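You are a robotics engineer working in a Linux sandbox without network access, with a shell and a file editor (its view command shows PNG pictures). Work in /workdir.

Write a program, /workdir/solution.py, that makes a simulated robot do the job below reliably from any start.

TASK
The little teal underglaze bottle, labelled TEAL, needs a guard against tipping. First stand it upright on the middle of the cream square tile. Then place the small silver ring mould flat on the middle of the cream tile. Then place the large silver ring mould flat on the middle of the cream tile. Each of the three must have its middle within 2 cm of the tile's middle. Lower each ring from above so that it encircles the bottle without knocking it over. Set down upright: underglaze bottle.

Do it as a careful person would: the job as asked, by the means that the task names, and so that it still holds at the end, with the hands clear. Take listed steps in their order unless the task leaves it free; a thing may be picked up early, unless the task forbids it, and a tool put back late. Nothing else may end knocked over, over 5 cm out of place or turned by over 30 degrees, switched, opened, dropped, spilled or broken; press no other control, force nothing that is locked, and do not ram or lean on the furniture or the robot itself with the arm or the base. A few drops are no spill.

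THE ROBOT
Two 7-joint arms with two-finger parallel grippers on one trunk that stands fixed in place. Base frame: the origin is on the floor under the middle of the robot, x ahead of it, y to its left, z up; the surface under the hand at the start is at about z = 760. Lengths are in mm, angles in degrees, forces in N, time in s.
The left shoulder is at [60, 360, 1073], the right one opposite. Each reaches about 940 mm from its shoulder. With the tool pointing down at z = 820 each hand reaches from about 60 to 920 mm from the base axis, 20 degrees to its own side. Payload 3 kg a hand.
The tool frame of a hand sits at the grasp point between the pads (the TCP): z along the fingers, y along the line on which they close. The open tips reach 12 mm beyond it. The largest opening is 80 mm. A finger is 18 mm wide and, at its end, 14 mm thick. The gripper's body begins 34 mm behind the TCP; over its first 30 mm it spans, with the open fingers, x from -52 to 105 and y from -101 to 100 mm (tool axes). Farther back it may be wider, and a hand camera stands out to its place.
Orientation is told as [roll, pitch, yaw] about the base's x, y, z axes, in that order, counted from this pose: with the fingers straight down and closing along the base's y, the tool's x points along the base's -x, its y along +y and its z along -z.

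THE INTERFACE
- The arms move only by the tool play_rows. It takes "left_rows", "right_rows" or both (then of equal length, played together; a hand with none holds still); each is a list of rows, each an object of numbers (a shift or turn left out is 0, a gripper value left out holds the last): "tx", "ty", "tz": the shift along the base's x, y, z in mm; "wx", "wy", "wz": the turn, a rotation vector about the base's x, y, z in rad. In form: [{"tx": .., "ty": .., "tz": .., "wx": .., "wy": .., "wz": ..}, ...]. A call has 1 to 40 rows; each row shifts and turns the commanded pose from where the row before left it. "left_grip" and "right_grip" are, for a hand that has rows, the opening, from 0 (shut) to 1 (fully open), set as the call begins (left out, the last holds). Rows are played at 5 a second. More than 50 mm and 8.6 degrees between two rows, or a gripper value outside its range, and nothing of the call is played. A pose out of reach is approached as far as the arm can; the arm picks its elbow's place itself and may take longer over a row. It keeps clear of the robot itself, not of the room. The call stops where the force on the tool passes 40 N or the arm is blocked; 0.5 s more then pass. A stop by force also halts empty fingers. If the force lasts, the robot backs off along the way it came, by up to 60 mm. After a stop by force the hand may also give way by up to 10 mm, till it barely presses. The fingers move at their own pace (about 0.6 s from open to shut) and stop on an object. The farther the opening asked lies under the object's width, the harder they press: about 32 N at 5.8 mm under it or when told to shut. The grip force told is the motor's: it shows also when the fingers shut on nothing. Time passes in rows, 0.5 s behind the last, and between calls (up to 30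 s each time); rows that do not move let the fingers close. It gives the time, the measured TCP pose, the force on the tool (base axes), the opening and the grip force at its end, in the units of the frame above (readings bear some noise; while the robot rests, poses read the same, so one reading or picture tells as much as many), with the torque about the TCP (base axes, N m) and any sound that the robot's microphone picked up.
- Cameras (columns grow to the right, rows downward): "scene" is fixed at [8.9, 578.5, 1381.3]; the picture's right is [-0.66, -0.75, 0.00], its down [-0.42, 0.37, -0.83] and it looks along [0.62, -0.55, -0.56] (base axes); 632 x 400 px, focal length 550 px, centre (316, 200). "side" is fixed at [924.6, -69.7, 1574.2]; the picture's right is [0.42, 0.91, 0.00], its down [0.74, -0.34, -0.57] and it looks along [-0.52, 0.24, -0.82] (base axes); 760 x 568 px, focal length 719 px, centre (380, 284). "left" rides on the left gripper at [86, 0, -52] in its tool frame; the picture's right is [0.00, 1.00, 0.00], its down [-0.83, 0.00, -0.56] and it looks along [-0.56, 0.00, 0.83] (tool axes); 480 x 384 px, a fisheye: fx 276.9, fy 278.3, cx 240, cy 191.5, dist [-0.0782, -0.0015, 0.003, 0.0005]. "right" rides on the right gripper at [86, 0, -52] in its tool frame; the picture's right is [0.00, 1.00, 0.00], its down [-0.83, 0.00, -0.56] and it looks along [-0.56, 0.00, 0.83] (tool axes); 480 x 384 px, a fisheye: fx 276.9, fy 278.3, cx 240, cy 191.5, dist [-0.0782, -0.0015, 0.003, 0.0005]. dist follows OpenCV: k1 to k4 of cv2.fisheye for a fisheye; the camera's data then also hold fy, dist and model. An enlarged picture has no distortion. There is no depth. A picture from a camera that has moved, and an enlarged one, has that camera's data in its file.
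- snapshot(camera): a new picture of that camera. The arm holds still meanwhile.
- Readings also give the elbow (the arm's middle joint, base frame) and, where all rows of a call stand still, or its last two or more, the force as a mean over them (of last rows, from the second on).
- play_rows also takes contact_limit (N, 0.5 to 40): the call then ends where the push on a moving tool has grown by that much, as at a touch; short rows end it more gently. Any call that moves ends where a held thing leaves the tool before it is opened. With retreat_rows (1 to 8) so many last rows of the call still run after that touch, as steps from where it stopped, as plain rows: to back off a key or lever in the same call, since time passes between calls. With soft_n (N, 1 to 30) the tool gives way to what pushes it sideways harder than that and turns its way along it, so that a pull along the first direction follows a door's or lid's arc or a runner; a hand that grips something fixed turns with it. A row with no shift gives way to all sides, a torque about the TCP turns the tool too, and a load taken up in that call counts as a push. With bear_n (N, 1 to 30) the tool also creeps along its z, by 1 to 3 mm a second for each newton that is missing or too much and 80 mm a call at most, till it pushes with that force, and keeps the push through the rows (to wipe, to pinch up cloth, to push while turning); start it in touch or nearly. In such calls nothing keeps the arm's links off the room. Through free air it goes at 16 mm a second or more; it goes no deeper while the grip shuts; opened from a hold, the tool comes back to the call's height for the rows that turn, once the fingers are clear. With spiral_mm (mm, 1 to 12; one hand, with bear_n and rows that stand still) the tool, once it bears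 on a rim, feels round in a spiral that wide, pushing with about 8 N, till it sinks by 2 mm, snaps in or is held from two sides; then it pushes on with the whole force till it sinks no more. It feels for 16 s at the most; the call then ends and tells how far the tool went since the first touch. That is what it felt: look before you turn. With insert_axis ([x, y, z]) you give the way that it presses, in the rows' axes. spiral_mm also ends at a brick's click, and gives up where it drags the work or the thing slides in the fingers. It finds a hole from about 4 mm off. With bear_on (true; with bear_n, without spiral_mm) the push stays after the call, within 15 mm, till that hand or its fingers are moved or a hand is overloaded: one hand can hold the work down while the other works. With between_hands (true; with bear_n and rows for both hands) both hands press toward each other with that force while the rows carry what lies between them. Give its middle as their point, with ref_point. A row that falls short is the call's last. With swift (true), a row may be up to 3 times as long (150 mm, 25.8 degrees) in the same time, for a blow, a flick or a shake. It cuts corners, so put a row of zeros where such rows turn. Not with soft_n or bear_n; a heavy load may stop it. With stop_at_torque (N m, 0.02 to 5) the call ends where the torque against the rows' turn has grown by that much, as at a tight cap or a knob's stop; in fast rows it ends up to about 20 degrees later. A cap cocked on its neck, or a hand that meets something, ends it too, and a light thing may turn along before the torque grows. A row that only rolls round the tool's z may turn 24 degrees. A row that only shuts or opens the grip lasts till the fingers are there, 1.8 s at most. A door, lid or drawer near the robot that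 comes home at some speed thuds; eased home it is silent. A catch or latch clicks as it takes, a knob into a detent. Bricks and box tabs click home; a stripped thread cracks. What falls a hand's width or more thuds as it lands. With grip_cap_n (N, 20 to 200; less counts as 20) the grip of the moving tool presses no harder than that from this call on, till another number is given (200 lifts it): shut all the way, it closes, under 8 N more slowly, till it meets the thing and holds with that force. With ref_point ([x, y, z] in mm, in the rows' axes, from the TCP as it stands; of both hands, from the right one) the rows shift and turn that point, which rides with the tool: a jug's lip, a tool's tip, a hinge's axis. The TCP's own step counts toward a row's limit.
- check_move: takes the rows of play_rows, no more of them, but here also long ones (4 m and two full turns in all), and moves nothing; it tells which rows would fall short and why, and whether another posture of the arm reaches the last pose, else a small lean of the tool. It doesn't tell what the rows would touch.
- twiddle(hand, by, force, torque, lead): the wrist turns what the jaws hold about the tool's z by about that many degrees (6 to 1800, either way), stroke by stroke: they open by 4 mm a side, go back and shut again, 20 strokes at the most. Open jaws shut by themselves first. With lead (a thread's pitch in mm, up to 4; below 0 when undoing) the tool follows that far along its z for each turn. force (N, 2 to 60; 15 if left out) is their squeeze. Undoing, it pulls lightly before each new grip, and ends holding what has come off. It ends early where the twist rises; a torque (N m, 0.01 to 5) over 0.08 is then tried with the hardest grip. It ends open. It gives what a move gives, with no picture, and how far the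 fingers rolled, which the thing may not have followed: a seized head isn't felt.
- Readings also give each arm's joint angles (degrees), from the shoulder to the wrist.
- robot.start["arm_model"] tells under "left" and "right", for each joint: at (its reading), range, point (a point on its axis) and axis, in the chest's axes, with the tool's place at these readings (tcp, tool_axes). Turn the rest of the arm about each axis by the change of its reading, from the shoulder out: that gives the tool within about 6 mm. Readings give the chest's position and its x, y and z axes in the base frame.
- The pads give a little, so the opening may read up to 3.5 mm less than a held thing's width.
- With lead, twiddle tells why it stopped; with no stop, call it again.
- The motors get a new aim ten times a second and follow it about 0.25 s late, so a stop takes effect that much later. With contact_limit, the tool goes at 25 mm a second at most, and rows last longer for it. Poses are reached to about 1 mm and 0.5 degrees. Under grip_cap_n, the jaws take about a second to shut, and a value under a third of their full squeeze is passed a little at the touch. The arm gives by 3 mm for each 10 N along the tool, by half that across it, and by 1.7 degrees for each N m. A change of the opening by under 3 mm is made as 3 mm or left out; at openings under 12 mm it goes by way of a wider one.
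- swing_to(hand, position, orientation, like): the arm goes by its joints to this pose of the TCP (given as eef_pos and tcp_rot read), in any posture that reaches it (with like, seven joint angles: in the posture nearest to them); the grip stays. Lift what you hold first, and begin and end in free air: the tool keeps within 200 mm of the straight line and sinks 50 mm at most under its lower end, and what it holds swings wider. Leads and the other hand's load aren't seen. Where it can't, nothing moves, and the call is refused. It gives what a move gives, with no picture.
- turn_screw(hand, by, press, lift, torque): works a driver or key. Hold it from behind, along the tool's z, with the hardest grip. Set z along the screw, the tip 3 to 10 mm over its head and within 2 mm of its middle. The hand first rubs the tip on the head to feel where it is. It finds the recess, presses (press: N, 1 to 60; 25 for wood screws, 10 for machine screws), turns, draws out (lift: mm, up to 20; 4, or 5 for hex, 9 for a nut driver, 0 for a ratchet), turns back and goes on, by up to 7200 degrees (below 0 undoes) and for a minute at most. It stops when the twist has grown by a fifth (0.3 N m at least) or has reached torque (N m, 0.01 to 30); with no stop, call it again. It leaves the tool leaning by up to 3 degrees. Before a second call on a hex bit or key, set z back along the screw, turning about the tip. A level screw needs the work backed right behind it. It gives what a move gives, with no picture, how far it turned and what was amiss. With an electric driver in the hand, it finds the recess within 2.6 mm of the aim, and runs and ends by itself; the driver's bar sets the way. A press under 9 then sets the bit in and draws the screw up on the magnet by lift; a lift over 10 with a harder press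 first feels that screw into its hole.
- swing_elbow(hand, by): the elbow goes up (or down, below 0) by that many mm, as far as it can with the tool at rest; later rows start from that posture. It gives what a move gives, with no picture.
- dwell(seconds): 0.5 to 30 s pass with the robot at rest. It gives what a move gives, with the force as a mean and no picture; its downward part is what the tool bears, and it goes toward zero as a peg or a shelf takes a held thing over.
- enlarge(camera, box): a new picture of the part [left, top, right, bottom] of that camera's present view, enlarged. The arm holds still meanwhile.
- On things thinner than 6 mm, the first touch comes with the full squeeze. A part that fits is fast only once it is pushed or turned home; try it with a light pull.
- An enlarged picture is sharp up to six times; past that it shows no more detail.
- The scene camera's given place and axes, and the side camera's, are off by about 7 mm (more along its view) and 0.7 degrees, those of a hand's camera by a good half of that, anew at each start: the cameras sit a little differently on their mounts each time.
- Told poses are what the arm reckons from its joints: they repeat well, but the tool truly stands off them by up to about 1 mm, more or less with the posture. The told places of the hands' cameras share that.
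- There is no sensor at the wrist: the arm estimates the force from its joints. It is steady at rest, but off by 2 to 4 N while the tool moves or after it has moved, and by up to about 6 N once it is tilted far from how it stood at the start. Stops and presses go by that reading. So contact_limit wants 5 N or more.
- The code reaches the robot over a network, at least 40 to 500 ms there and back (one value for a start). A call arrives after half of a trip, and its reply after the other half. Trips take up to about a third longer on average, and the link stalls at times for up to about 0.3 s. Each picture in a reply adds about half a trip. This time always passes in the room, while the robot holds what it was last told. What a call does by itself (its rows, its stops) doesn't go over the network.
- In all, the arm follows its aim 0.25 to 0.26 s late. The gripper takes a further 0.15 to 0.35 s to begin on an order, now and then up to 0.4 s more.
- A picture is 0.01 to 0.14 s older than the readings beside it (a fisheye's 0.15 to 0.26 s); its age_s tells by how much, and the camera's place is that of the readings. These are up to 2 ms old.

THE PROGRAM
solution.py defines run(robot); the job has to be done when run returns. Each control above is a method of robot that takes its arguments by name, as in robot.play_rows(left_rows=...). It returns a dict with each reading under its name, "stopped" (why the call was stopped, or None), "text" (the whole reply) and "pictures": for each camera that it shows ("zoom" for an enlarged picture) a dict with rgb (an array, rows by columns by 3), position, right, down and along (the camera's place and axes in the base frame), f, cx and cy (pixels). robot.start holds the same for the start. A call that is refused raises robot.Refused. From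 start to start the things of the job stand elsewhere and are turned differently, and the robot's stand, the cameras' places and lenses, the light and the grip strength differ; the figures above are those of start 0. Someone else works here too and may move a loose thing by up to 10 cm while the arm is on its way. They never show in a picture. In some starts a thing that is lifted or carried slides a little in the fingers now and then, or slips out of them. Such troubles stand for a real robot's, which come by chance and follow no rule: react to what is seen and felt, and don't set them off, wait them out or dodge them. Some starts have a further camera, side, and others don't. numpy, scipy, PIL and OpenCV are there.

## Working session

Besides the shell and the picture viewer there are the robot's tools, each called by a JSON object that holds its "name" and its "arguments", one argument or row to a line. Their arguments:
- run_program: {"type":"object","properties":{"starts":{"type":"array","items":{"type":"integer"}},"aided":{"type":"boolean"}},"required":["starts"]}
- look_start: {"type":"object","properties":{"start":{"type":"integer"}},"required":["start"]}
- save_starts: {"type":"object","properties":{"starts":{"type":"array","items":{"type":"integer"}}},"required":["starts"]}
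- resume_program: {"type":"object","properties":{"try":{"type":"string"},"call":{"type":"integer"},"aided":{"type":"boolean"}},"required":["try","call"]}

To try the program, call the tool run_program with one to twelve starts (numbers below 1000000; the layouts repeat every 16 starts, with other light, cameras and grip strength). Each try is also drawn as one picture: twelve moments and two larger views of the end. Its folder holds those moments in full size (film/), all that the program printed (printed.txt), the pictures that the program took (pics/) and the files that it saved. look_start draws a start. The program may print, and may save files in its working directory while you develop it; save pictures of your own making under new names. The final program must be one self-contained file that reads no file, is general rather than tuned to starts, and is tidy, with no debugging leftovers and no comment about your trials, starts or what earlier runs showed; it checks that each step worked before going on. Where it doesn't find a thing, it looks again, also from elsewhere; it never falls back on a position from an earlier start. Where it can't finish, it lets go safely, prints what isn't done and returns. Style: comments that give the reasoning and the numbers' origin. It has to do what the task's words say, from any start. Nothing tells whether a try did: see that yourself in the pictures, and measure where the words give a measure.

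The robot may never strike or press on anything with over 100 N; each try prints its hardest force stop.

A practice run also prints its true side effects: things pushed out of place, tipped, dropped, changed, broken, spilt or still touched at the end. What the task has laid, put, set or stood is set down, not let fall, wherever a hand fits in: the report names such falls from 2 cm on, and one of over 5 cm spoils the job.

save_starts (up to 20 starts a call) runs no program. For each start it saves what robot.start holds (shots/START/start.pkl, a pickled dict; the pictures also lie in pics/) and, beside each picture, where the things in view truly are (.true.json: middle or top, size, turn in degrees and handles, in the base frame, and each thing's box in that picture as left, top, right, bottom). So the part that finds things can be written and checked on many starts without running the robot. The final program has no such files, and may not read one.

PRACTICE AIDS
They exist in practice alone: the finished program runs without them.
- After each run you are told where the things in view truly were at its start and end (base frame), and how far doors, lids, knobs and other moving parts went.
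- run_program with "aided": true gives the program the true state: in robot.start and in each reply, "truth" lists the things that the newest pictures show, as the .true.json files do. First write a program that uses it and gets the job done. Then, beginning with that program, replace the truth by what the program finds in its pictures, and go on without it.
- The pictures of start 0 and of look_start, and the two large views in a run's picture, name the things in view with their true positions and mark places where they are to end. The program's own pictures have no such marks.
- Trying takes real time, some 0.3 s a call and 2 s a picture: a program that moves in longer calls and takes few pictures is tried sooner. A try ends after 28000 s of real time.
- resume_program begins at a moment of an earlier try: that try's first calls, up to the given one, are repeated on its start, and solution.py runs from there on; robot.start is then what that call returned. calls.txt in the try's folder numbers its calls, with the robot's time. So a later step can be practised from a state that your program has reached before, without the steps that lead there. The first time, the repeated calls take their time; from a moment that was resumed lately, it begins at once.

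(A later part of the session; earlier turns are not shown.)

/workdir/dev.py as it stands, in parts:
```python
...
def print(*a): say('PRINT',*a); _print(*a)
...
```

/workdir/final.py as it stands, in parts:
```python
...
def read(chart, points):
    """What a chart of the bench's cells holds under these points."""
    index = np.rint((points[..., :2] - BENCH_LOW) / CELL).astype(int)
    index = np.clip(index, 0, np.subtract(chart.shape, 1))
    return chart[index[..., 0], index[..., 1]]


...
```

{"name": "run_program", "arguments": {
  "starts": [15,12,14,8],
  "aided": true
}}

```text
start 15: the program ran to its end; ended at 280 s after 133 calls; force stops 0; side effects: none; picture: runs/012_start15/film.png
truly, at the start (base frame, mm): underglaze bottle middle [650.0, 20.0, 798.0], turned 180.0 degrees; bisque tile face top [561.0, -192.0, 769.0], turned -25.0 degrees; small ring mould middle [600.0, -398.0, 776.0], turned 11.0 degrees; bisque tile middle [561.0, -192.0, 764.0], turned -21.0 degrees; large ring mould middle [707.0, -100.0, 776.0], turned -73.0 degrees; bottle cap middle [650.0, 20.0, 829.0], turned 180.0 degrees; calliper wing nut middle [555.0, -470.0, 774.0], turned to 0.0 degrees (shut 0.0, open 180.0); calliper leg middle [629.0, -447.0, 766.0], turned to 0.0 degrees (shut 0.0, open 60.0); wooden callipers middle [643.0, -488.0, 769.0], turned 180.0 degrees; stirring stick middle [879.0, 170.0, 853.0], turned -177.0 degrees
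truly, at the end (base frame, mm): underglaze bottle middle [560.0, -191.0, 807.0], turned 162.0 degrees; bisque tile face top [561.0, -192.0, 769.0], turned -25.0 degrees; small ring mould middle [560.0, -190.0, 785.0], turned 53.0 degrees; bisque tile middle [561.0, -192.0, 764.0], turned -21.0 degrees; large ring mould middle [561.0, -190.0, 785.0], turned -51.0 degrees; calliper wing nut middle [555.0, -470.0, 774.0], turned to 0.0 degrees (shut 0.0, open 180.0); calliper leg middle [629.0, -447.0, 766.0], turned to 0.0 degrees (shut 0.0, open 60.0); bottle cap middle [560.0, -191.0, 838.0], turned 162.0 degrees; wooden callipers middle [643.0, -488.0, 769.0], turned 180.0 degrees; rubber stamp middle [610.0, -650.0, 795.0], turned -90.0 degrees; wine glass middle [820.0, -560.0, 857.0], turned 180.0 degrees; lid middle [950.0, -460.0, 1047.0], turned -100.0 degrees; glaze jar lid middle [880.0, 320.0, 844.0], turned -90.0 degrees
truly, parts that move: calliper wing nut turns from 0 (shut) to 180 (open) degrees: 0 at the start, 0 to 0 on the way, 0 at the end; calliper leg turns from 0 (shut) to 60 (open) degrees: 0 at the start, 0 to 0 on the way, 0 at the end; banding wheel top turns from 0 (shut) to 360 (open) degrees: 0 at the start, 0 to 0 on the way, 0 at the end; ink pad lid turns from 0 (shut) to 150 (open) degrees: -0 at the start, -0 to -0 on the way, -0 at the end
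Done: the bottle stands on the tile inside both rings.

start 12: the program ran to its end; ended at 318 s after 163 calls; force stops 0; side effects: none; picture: runs/012_start12/film.png
truly, at the start (base frame, mm): underglaze bottle middle [650.0, 20.0, 798.0], turned 180.0 degrees; bisque tile face top [773.0, -194.0, 769.0], turned -12.0 degrees; small ring mould middle [706.0, -326.0, 776.0], turned -63.0 degrees; bisque tile middle [773.0, -194.0, 764.0], turned -8.0 degrees; large ring mould middle [604.0, 319.0, 776.0], turned -114.0 degrees; bottle cap middle [650.0, 20.0, 829.0], turned 180.0 degrees; stirring stick middle [879.0, 170.0, 853.0], turned -177.0 degrees; glaze brush middle [871.0, 180.0, 854.0], turned -174.0 degrees; glaze jar lid middle [880.0, 320.0, 844.0], turned -90.0 degrees; glaze jar middle [880.0, 320.0, 804.0], turned -90.0 degrees; brush beaker middle [900.0, 180.0, 808.0], turned 180.0 degrees; calliper wing nut middle [555.0, -470.0, 774.0], turned to 0.0 degrees (shut 0.0, open 180.0); calliper leg middle [629.0, -447.0, 766.0], turned to 0.0 degrees (shut 0.0, open 60.0); wooden callipers middle [643.0, -488.0, 769.0], turned 180.0 degrees; banding wheel top middle [910.0, -40.0, 817.0], turned to 0.0 degrees (shut 0.0, open 360.0); banding wheel middle [910.0, -40.0, 781.0], turned 180.0 degrees
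truly, at the end (base frame, mm): underglaze bottle middle [771.0, -196.0, 807.0], turned 161.0 degrees; bisque tile face top [773.0, -194.0, 769.0], turned -12.0 degrees; small ring mould middle [773.0, -195.0, 785.0], turned -52.0 degrees; bisque tile middle [773.0, -194.0, 764.0], turned -8.0 degrees; large ring mould middle [772.0, -195.0, 785.0], turned -161.0 degrees; calliper wing nut middle [555.0, -470.0, 774.0], turned to 0.0 degrees (shut 0.0, open 180.0); calliper leg middle [629.0, -447.0, 766.0], turned to 0.0 degrees (shut 0.0, open 60.0); wooden callipers middle [643.0, -488.0, 769.0], turned 180.0 degrees; rubber stamp middle [610.0, -650.0, 795.0], turned -90.0 degrees; wine glass middle [820.0, -560.0, 857.0], turned 180.0 degrees; bottle cap middle [771.0, -196.0, 838.0], turned 161.0 degrees; lid middle [950.0, -460.0, 1047.0], turned -100.0 degrees; glaze jar lid middle [880.0, 320.0, 844.0], turned -90.0 degrees
truly, parts that move: calliper wing nut turns from 0 (shut) to 180 (open) degrees: 0 at the start, 0 to 0 on the way, 0 at the end; calliper leg turns from 0 (shut) to 60 (open) degrees: 0 at the start, 0 to 0 on the way, 0 at the end; banding wheel top turns from 0 (shut) to 360 (open) degrees: 0 at the start, 0 to 0 on the way, 0 at the end
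Done: the bottle stands on the tile inside both rings.

start 14: the program ran to its end; ended at 244 s after 137 calls; force stops 0; side effects: none; picture: runs/012_start14/film.png
truly, at the start (base frame, mm): underglaze bottle middle [700.0, 70.0, 798.0], turned 180.0 degrees; bisque tile face top [725.0, -173.0, 769.0], turned -6.0 degrees; small ring mould middle [601.0, -227.0, 776.0], turned 180.0 degrees; bisque tile middle [725.0, -173.0, 764.0], turned -2.0 degrees; large ring mould middle [835.0, 149.0, 776.0], turned 30.0 degrees; bottle cap middle [700.0, 70.0, 829.0], turned 180.0 degrees; calliper leg middle [679.0, -397.0, 766.0], turned to 0.0 degrees (shut 0.0, open 60.0); calliper wing nut middle [605.0, -420.0, 774.0], turned to 0.0 degrees (shut 0.0, open 180.0); wooden callipers middle [693.0, -438.0, 769.0], turned 180.0 degrees; wine glass middle [870.0, -510.0, 857.0], turned 180.0 degrees; rubber stamp middle [660.0, -600.0, 795.0], turned -90.0 degrees; stirring stick middle [929.0, 220.0, 853.0], turned -177.0 degrees; glaze brush middle [921.0, 230.0, 854.0], turned -174.0 degrees; lid middle [1000.0, -410.0, 1047.0], turned -100.0 degrees; white wine bottle middle [1000.0, -410.0, 908.0], turned -100.0 degrees; unfired clay bowl middle [970.0, -200.0, 787.0], turned 180.0 degrees
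truly, at the end (base frame, mm): underglaze bottle middle [725.0, -173.0, 807.0], turned 162.0 degrees; bisque tile face top [725.0, -173.0, 769.0], turned -6.0 degrees; small ring mould middle [724.0, -173.0, 785.0], turned -179.0 degrees; bisque tile middle [725.0, -173.0, 764.0], turned -2.0 degrees; large ring mould middle [724.0, -173.0, 785.0], turned 7.0 degrees; calliper wing nut middle [605.0, -420.0, 774.0], turned to 0.0 degrees (shut 0.0, open 180.0); calliper leg middle [679.0, -397.0, 766.0], turned to 0.0 degrees (shut 0.0, open 60.0); wooden callipers middle [693.0, -438.0, 769.0], turned 180.0 degrees; rubber stamp middle [660.0, -600.0, 795.0], turned -90.0 degrees; bottle cap middle [725.0, -173.0, 838.0], turned 162.0 degrees; wine glass middle [870.0, -510.0, 857.0], turned 180.0 degrees; ink pad lid middle [645.0, -730.0, 777.0], turned to -0.0 degrees (shut 0.0, open 150.0)
truly, parts that move: calliper leg turns from 0 (shut) to 60 (open) degrees: 0 at the start, 0 to 0 on the way, 0 at the end; calliper wing nut turns from 0 (shut) to 180 (open) degrees: 0 at the start, 0 to 0 on the way, 0 at the end; ink pad lid turns from 0 (shut) to 150 (open) degrees: -0 at the start, -0 to -0 on the way, -0 at the end; banding wheel top turns from 0 (shut) to 360 (open) degrees: 0 at the start, 0 to 0 on the way, 0 at the end
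Done: the bottle stands on the tile inside both rings.

start 8: the program ran to its end; ended at 256 s after 134 calls; force stops 0; side effects: none; picture: runs/012_start8/film.png
truly, at the start (base frame, mm): underglaze bottle middle [650.0, 70.0, 798.0], turned 180.0 degrees; bisque tile face top [572.0, -257.0, 769.0], turned -71.0 degrees; small ring mould middle [555.0, -103.0, 776.0], turned -101.0 degrees; bisque tile middle [572.0, -257.0, 764.0], turned -67.0 degrees; large ring mould middle [553.0, 129.0, 776.0], turned 155.0 degrees; bottle cap middle [650.0, 70.0, 829.0], turned 180.0 degrees; calliper wing nut middle [555.0, -420.0, 774.0], turned to 0.0 degrees (shut 0.0, open 180.0); calliper leg middle [629.0, -397.0, 766.0], turned to 0.0 degrees (shut 0.0, open 60.0); wooden callipers middle [643.0, -438.0, 769.0], turned 180.0 degrees; wine glass middle [820.0, -510.0, 857.0], turned 180.0 degrees; rubber stamp middle [610.0, -600.0, 795.0], turned -90.0 degrees; stirring stick middle [879.0, 220.0, 853.0], turned -177.0 degrees; glaze brush middle [871.0, 230.0, 854.0], turned -174.0 degrees
truly, at the end (base frame, mm): underglaze bottle middle [571.0, -257.0, 807.0], turned 151.0 degrees; bisque tile face top [572.0, -257.0, 769.0], turned -71.0 degrees; small ring mould middle [571.0, -257.0, 785.0], turned -117.0 degrees; bisque tile middle [572.0, -257.0, 764.0], turned -67.0 degrees; large ring mould middle [571.0, -258.0, 785.0], turned 128.0 degrees; bottle cap middle [571.0, -257.0, 838.0], turned 151.0 degrees; calliper wing nut middle [555.0, -420.0, 774.0], turned to 0.0 degrees (shut 0.0, open 180.0); calliper leg middle [629.0, -397.0, 766.0], turned to 0.0 degrees (shut 0.0, open 60.0); wooden callipers middle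 [643.0, -438.0, 769.0], turned 180.0 degrees; rubber stamp middle [610.0, -600.0, 795.0], turned -90.0 degrees; wine glass middle [820.0, -510.0, 857.0], turned 180.0 degrees; lid middle [950.0, -410.0, 1047.0], turned -100.0 degrees; glaze jar lid middle [880.0, 370.0, 844.0], turned -90.0 degrees; ink pad lid middle [595.0, -730.0, 777.0], turned to -0.0 degrees (shut 0.0, open 150.0); ink pad middle [600.0, -730.0, 767.0], turned 180.0 degrees
truly, parts that move: calliper wing nut turns from 0 (shut) to 180 (open) degrees: 0 at the start, 0 to 0 on the way, 0 at the end; calliper leg turns from 0 (shut) to 60 (open) degrees: 0 at the start, 0 to 0 on the way, 0 at the end; ink pad lid turns from 0 (shut) to 150 (open) degrees: -0 at the start, -0 to -0 on the way, -0 at the end; banding wheel top turns from 0 (shut) to 360 (open) degrees: 0 at the start, 0 to 0 on the way, 0 at the end
Done: the bottle stands on the tile inside both rings.
```

```bash
cd /workdir; for s in 12 14; do echo == $s; cut -c1-200 runs/012_start$s/full.txt; done
```

```text
== 12
mount left [-0.1  0.3 10.9]
mount right [1.3 1.  4.8]
51s c32 #11 survey t[775,-195,760]d[2,-1,0] 0.61/1.0 | b[652,20,760]d[2,0,0] 0.46/0.6 | l[607,316,760]d[3,-3,0] 0.55/1.0 | s[707,-327,760]d[1,-1,0] 0.62/1.0 open ['b', 's', 'l']
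move teal bottle right 1 -7 -27 cost 0.0 None
   #12 move b[651,18,760]d[1,-2,0] 0.58/0.8
   #13 pick b[651,18,760]d[1,-2,0] 0.68/1.0
   #13 hold b[651,18,760]d[1,-1,0] 0.68/1.0 in [5,0,-45] w 33.9 F [1,1,0]
   #14 hold b[650,17,777]d[0,-2,-1] 0.72/0.0 in [5,-1,-47] w 33.9 F [-1,0,-1]
   #15 hold b[775,-195,788]d[0,-2,-1] 0.82/0.0 in [5,-2,-46] w 33.9 F [-1,0,0]
   #15 aim_at_goal t[772,-198,760]d[-1,-4,0] 0.71/0.9
   lowered gap -1.0 b[771,-198,768]d[-1,-2,-1] 0.00/0.0
   #16 put t[771,-194,760]d[-2,0,0] 0.73/1.0
   #16 put b[772,-197,769]d[1,-1,0] 0.58/0.7
116s c66 #22 survey t[771,-194,760]d[-2,0,0] 0.73/1.0 | b[772,-197,769]d[1,-1,0] 0.58/0.7 | l[606,316,760]d[2,-3,0] 0.54/1.0 | s[707,-327,760]d[1,-1,0] 0.61/1.0 open ['s', 'l']
move small ring right 1 -37 -27 cost 1.1 None
   #23 move s[706,-327,760]d[0,-1,0] 0.79/1.0
   #24 pick s[706,-328,760]d[0,-2,0] 0.79/0.9
   #24 hold s[706,-328,760]d[0,-2,0] 0.79/0.9 in [5,0,-27] w 49.0 F [0,0,1]
   #25 hold s[706,-328,777]d[0,-2,-1] 0.75/0.9 in [5,-1,-28] w 49.0 F [0,1,0]
   #26 hold s[773,-198,866]d[1,-2,-1]T1 0.68/1.0 in [6,-1,-28] w 48.6 F [-1,1,0]
   #26 aim_at_goal b[772,-198,769]d[1,-2,0] 0.68/0.0
   lowered gap -0.7 s[772,-197,768]d[0,-2,-1]T1 0.00/0.0
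   #27 put t[772,-194,760]d[-1,0,0] 0.74/1.0
   #27 put b[772,-197,769]d[1,-1,0] 0.64/0.8
   #27 put s[773,-196,769]d[0,-1,0] 0.72/0.8
183s c100 #33 survey t[772,-194,760]d[-1,0,0] 0.74/1.0 | b[772,-197,769]d[1,-1,0] 0.64/0.8 | l[606,320,760]d[2,1,0] 0.54/1.0 | s[773,-196,769]d[0,-1,0] 0.72/0.8 open ['l']
move large ring left 1 36 6 cost 0.1 l[670,-50,760]d[66,-369,0] 0.00/0.0
   #34 move l[604,318,760]d[0,-1,0] 0.80/1.0
   #35 pick l[605,318,760]d[1,-1,0] 0.77/1.0
   #35 hold l[605,318,760]d[1,-1,0] 0.77/1.0 in [4,0,-27] w 68.9 F [-2,0,3]
   #36 hold l[605,318,778]d[1,0,0] 0.72/1.0 in [5,-1,-27] w 68.9 F [0,-1,0]
   stop: row 5 (left hand): touch; the commanded pose now lies on the row's lin
   lowered gap 0.6 l[670,-50,761]d[1,0,1] 0.00/0.0
250s c130 #42 survey t[772,-194,760]d[-1,0,0] 0.74/1.0 | b[772,-197,769]d[1,-1,0] 0.64/0.8 | l[670,-49,760]d[1,1,0] 0.53/0.9 | s[773,-196,769]d[0,-1,0] 0.72/0.8 open ['l']
move large ring right 1 -13 -27 cost 0.0 None
   #43 move l[670,-51,760]d[1,-1,0] 0.79/1.0
   #44 pick l[670,-51,760]d[1,-1,0] 0.75/1.0
   #44 hold l[670,-51,760]d[1,0,0] 0.75/1.0 in [5,0,-27] w 67.5 F [0,1,0]
   #45 hold l[669,-52,778]d[0,-2,0] 0.71/1.0 in [5,-1,-27] w 67.5 F [0,-1,-1]
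   #46 hold l[773,-198,866]d[1,-3,0]T1 0.73/1.0 in [6,-1,-28] w 66.8 F [0,1,0]
   #46 aim_at_goal b[772,-198,769]d[1,-2,0] 0.90/0.0
   #46 aim_at_goal s[773,-197,769]d[0,-2,0] 0.72/0.3
   stop: row 20 (right hand): touch; the commanded pose now lies on the row's l
   lowered gap -0.6 l[773,-198,769]d[0,-3,0] 0.00/0.0
   #47 put t[772,-194,760]d[-1,0,0] 0.68/0.9
   #47 put b[772,-197,769]d[1,-1,0] 0.69/0.9
   #47 put s[773,-196,769]d[0,-1,0] 0.78/0.6
   #47 put l[773,-196,769]d[1,-1,0] 0.74/0.6
318s c163 #53 survey t[772,-194,760]d[-1,0,0] 0.68/0.9 | b[772,-197,769]d[1,-1,0] 0.69/0.9 | l[773,-196,769]d[1,-1,0] 0.74/0.6 | s[773,-196,769]d[0,-1,0] 0.78/0.6 open []
PRINT Done: the bottle stands on the tile inside both rings.
== 14
mount left [ 1.8 -0.2  6.6]
mount right [1.  2.1 4. ]
56s c36 #13 survey t[727,-173,760]d[2,0,0] 0.61/1.0 | b[701,70,760]d[1,0,0] 0.45/0.6 | l[835,153,760]d[0,4,0] 0.53/1.0 | s[602,-227,760]d[1,0,0] 0.54/1.0 open ['b', 's', 'l']
move teal bottle right 1 -6 -24 cost 0.4 None
   #14 move b[702,70,760]d[2,0,0] 0.60/0.8
   #15 pick b[701,71,760]d[1,1,0] 0.67/0.9
   #15 hold b[701,71,760]d[1,1,0] 0.67/0.9 in [5,0,-45] w 34.0 F [2,-1,-3]
   #16 hold b[701,71,777]d[1,1,-1] 0.70/0.0 in [4,1,-46] w 34.0 F [2,0,-4]
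   #17 hold b[727,-174,788]d[1,1,0] 0.79/0.0 in [4,1,-46] w 34.0 F [-1,0,-3]
   #17 aim_at_goal t[725,-172,760]d[0,1,0] 0.70/1.0
   stop: row 5 (right hand): touch; the commanded pose now lies on the row's li
   lowered gap -0.8 b[726,-172,768]d[1,1,-1] 0.00/0.0
   #18 put t[724,-172,760]d[-1,1,0] 0.70/1.0
   #18 put b[727,-173,769]d[2,0,0] 0.47/1.0
116s c70 #24 survey t[724,-172,760]d[-1,1,0] 0.70/1.0 | b[727,-173,769]d[2,0,0] 0.47/1.0 | l[835,153,760]d[0,4,0] 0.53/1.0 | s[602,-227,760]d[1,0,0] 0.53/1.0 open ['s', 'l']
move small ring right 1 -26 -24 cost 0.0 None
   #25 move s[602,-227,760]d[1,0,0] 0.76/1.0
   #26 pick s[602,-227,760]d[1,0,0] 0.74/1.0
   #26 hold s[602,-227,760]d[1,-1,0] 0.74/1.0 in [5,0,-27] w 48.8 F [0,-1,-1]
   #27 hold s[602,-226,778]d[1,1,0] 0.68/1.0 in [5,1,-27] w 48.8 F [2,-1,-4]
   #28 hold s[727,-174,866]d[1,0,0] 0.72/1.0 in [5,1,-27] w 48.8 F [1,0,-4]
   #28 aim_at_goal b[726,-173,769]d[1,0,0] 0.73/0.0
   stop: row 21 (right hand): touch; the commanded pose now lies on the row's l
   lowered gap -0.4 s[725,-173,769]d[1,0,0] 0.00/0.0
   #29 put t[725,-172,760]d[0,1,0] 0.68/1.0
   #29 put b[726,-173,769]d[1,0,0] 0.66/0.8
   #29 put s[725,-173,769]d[1,0,0] 0.68/0.7
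177s c104 #35 survey t[725,-172,760]d[0,1,0] 0.68/1.0 | b[726,-173,769]d[1,0,0] 0.66/0.8 | l[835,152,760]d[0,3,0] 0.54/1.0 | s[725,-173,769]d[1,0,0] 0.68/0.7 open ['l']
move large ring left 1 20 -4 cost 2.4 None
   #36 move l[836,149,760]d[1,0,0] 0.79/1.0
   #37 pick l[835,149,760]d[0,0,0] 0.79/1.0
   #37 hold l[835,149,760]d[0,-1,0] 0.79/1.0 in [6,-1,-27] w 67.7 F [0,0,1]
   #38 hold l[835,150,778]d[0,0,0] 0.71/1.0 in [6,0,-27] w 67.7 F [-1,-1,-2]
   #39 hold l[725,-172,866]d[0,0,0] 0.75/1.0 in [6,0,-27] w 67.7 F [-3,0,-1]
   #39 aim_at_goal b[726,-172,769]d[1,1,0] 0.90/0.0
   #39 aim_at_goal s[725,-173,769]d[1,0,0] 0.69/0.0
   stop: row 20 (left hand): touch; the commanded pose now lies on the row's li
   lowered gap -0.8 l[726,-173,768]d[1,1,-1] 0.00/0.0
   #40 put t[724,-172,760]d[-1,1,0] 0.70/0.8
   #40 put b[725,-172,769]d[0,1,0] 0.71/0.9
   #40 put s[724,-173,769]d[0,0,0] 0.77/0.3
   #40 put l[725,-173,769]d[1,0,0] 0.80/0.4
244s c137 #46 survey t[724,-172,760]d[-1,1,0] 0.70/0.8 | b[725,-172,769]d[0,1,0] 0.71/0.9 | l[725,-173,769]d[1,0,0] 0.80/0.4 | s[724,-173,769]d[0,0,0] 0.77/0.3 open []
PRINT Done: the bottle stands on the tile inside both rings.
```

View /workdir/runs/012_start14/film.png

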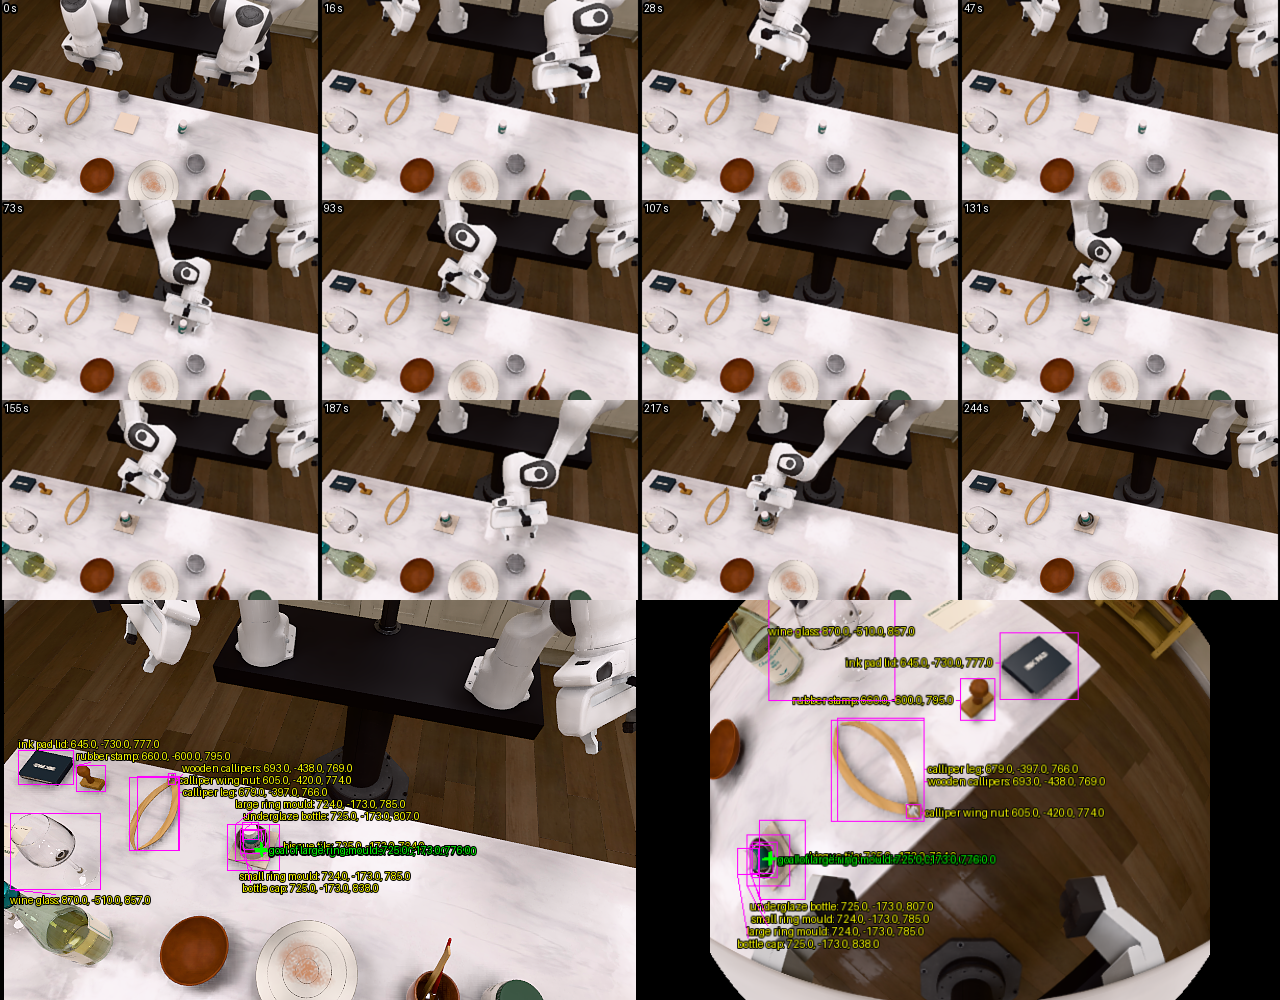

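```bash
cd /workdir; cat > summ.py <<'E'
import sys,glob,re,os
for d in sorted(glob.glob(f'runs/{sys.argv[1]}*'),key=lambda d:int(d.split('start')[1])):
    f=d+'/full.txt'
    if not os.path.exists(f): print(d,'no log'); continue
    L=open(f).read().splitlines(); out=[]
    for l in L:
        bad=any(k in l for k in('Looking','!!','NOT','Not done','Error','sound'))
        if l.startswith('mount') and 'None' in l: bad=True
        if 'stop:' in l and 'touch' not in l: bad=True
        m=re.search(r'in \[(-?\d+),(-?\d+),(-?\d+)\]',l)
        if m:
            x,y,z=map(int,m.groups())
            if abs(x-5)>4 or abs(y)>3 or min(abs(z+27),abs(z+45))>4: bad=True
        if l.startswith('move'):
            if float(re.search(r'cost (\S+)',l).group(1))>8 or not l.endswith('None'): bad=True
        elif 'survey' in l:
            if l.count('|')<3: bad=True
            for e in re.findall(r'd\[(-?\d+),(-?\d+),(-?\d+)\]',l):
                if max(abs(int(v)) for v in e)>6: bad=True
        else:
            for e in re.findall(r'd\[(-?\d+),(-?\d+),(-?\d+)\]',l):
                if max(abs(int(v)) for v in e)>4: bad=True
        m=re.search(r'gap (\S+)',l)
        if m and not -2.5<float(m.group(1))<3: bad=True
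        if bad: out.append(l[:190])
    print('==',d,sum(l.startswith('move') for l in L),'moves',L[-1][:16]); print('\n'.join(out[:int(sys.argv[2]) if len(sys.argv)>2 else 14]))
E
python3 summ.py 012
```

```text
== runs/012_start8 3 moves PRINT Done: the 
184s c100 #33 survey t[572,-259,760]d[0,-2,0] 0.66/1.0 | b[572,-258,769]d[1,-1,0] 0.68/0.9 | l[555,120,760]d[2,-9,0] 0.49/0.9 | s[572,-259,769]d[1,-2,0] 0.75/0.5 open ['l']
   #37 hold l[572,-258,862]d[1,-1,0]T1 0.71/1.0 in [5,0,-33] w 68.5 F [-3,-1,1]
== runs/012_start12 4 moves PRINT Done: the 
move large ring left 1 36 6 cost 0.1 l[670,-50,760]d[66,-369,0] 0.00/0.0
== runs/012_start14 3 moves PRINT Done: the 

== runs/012_start15 3 moves PRINT Done: the 
```

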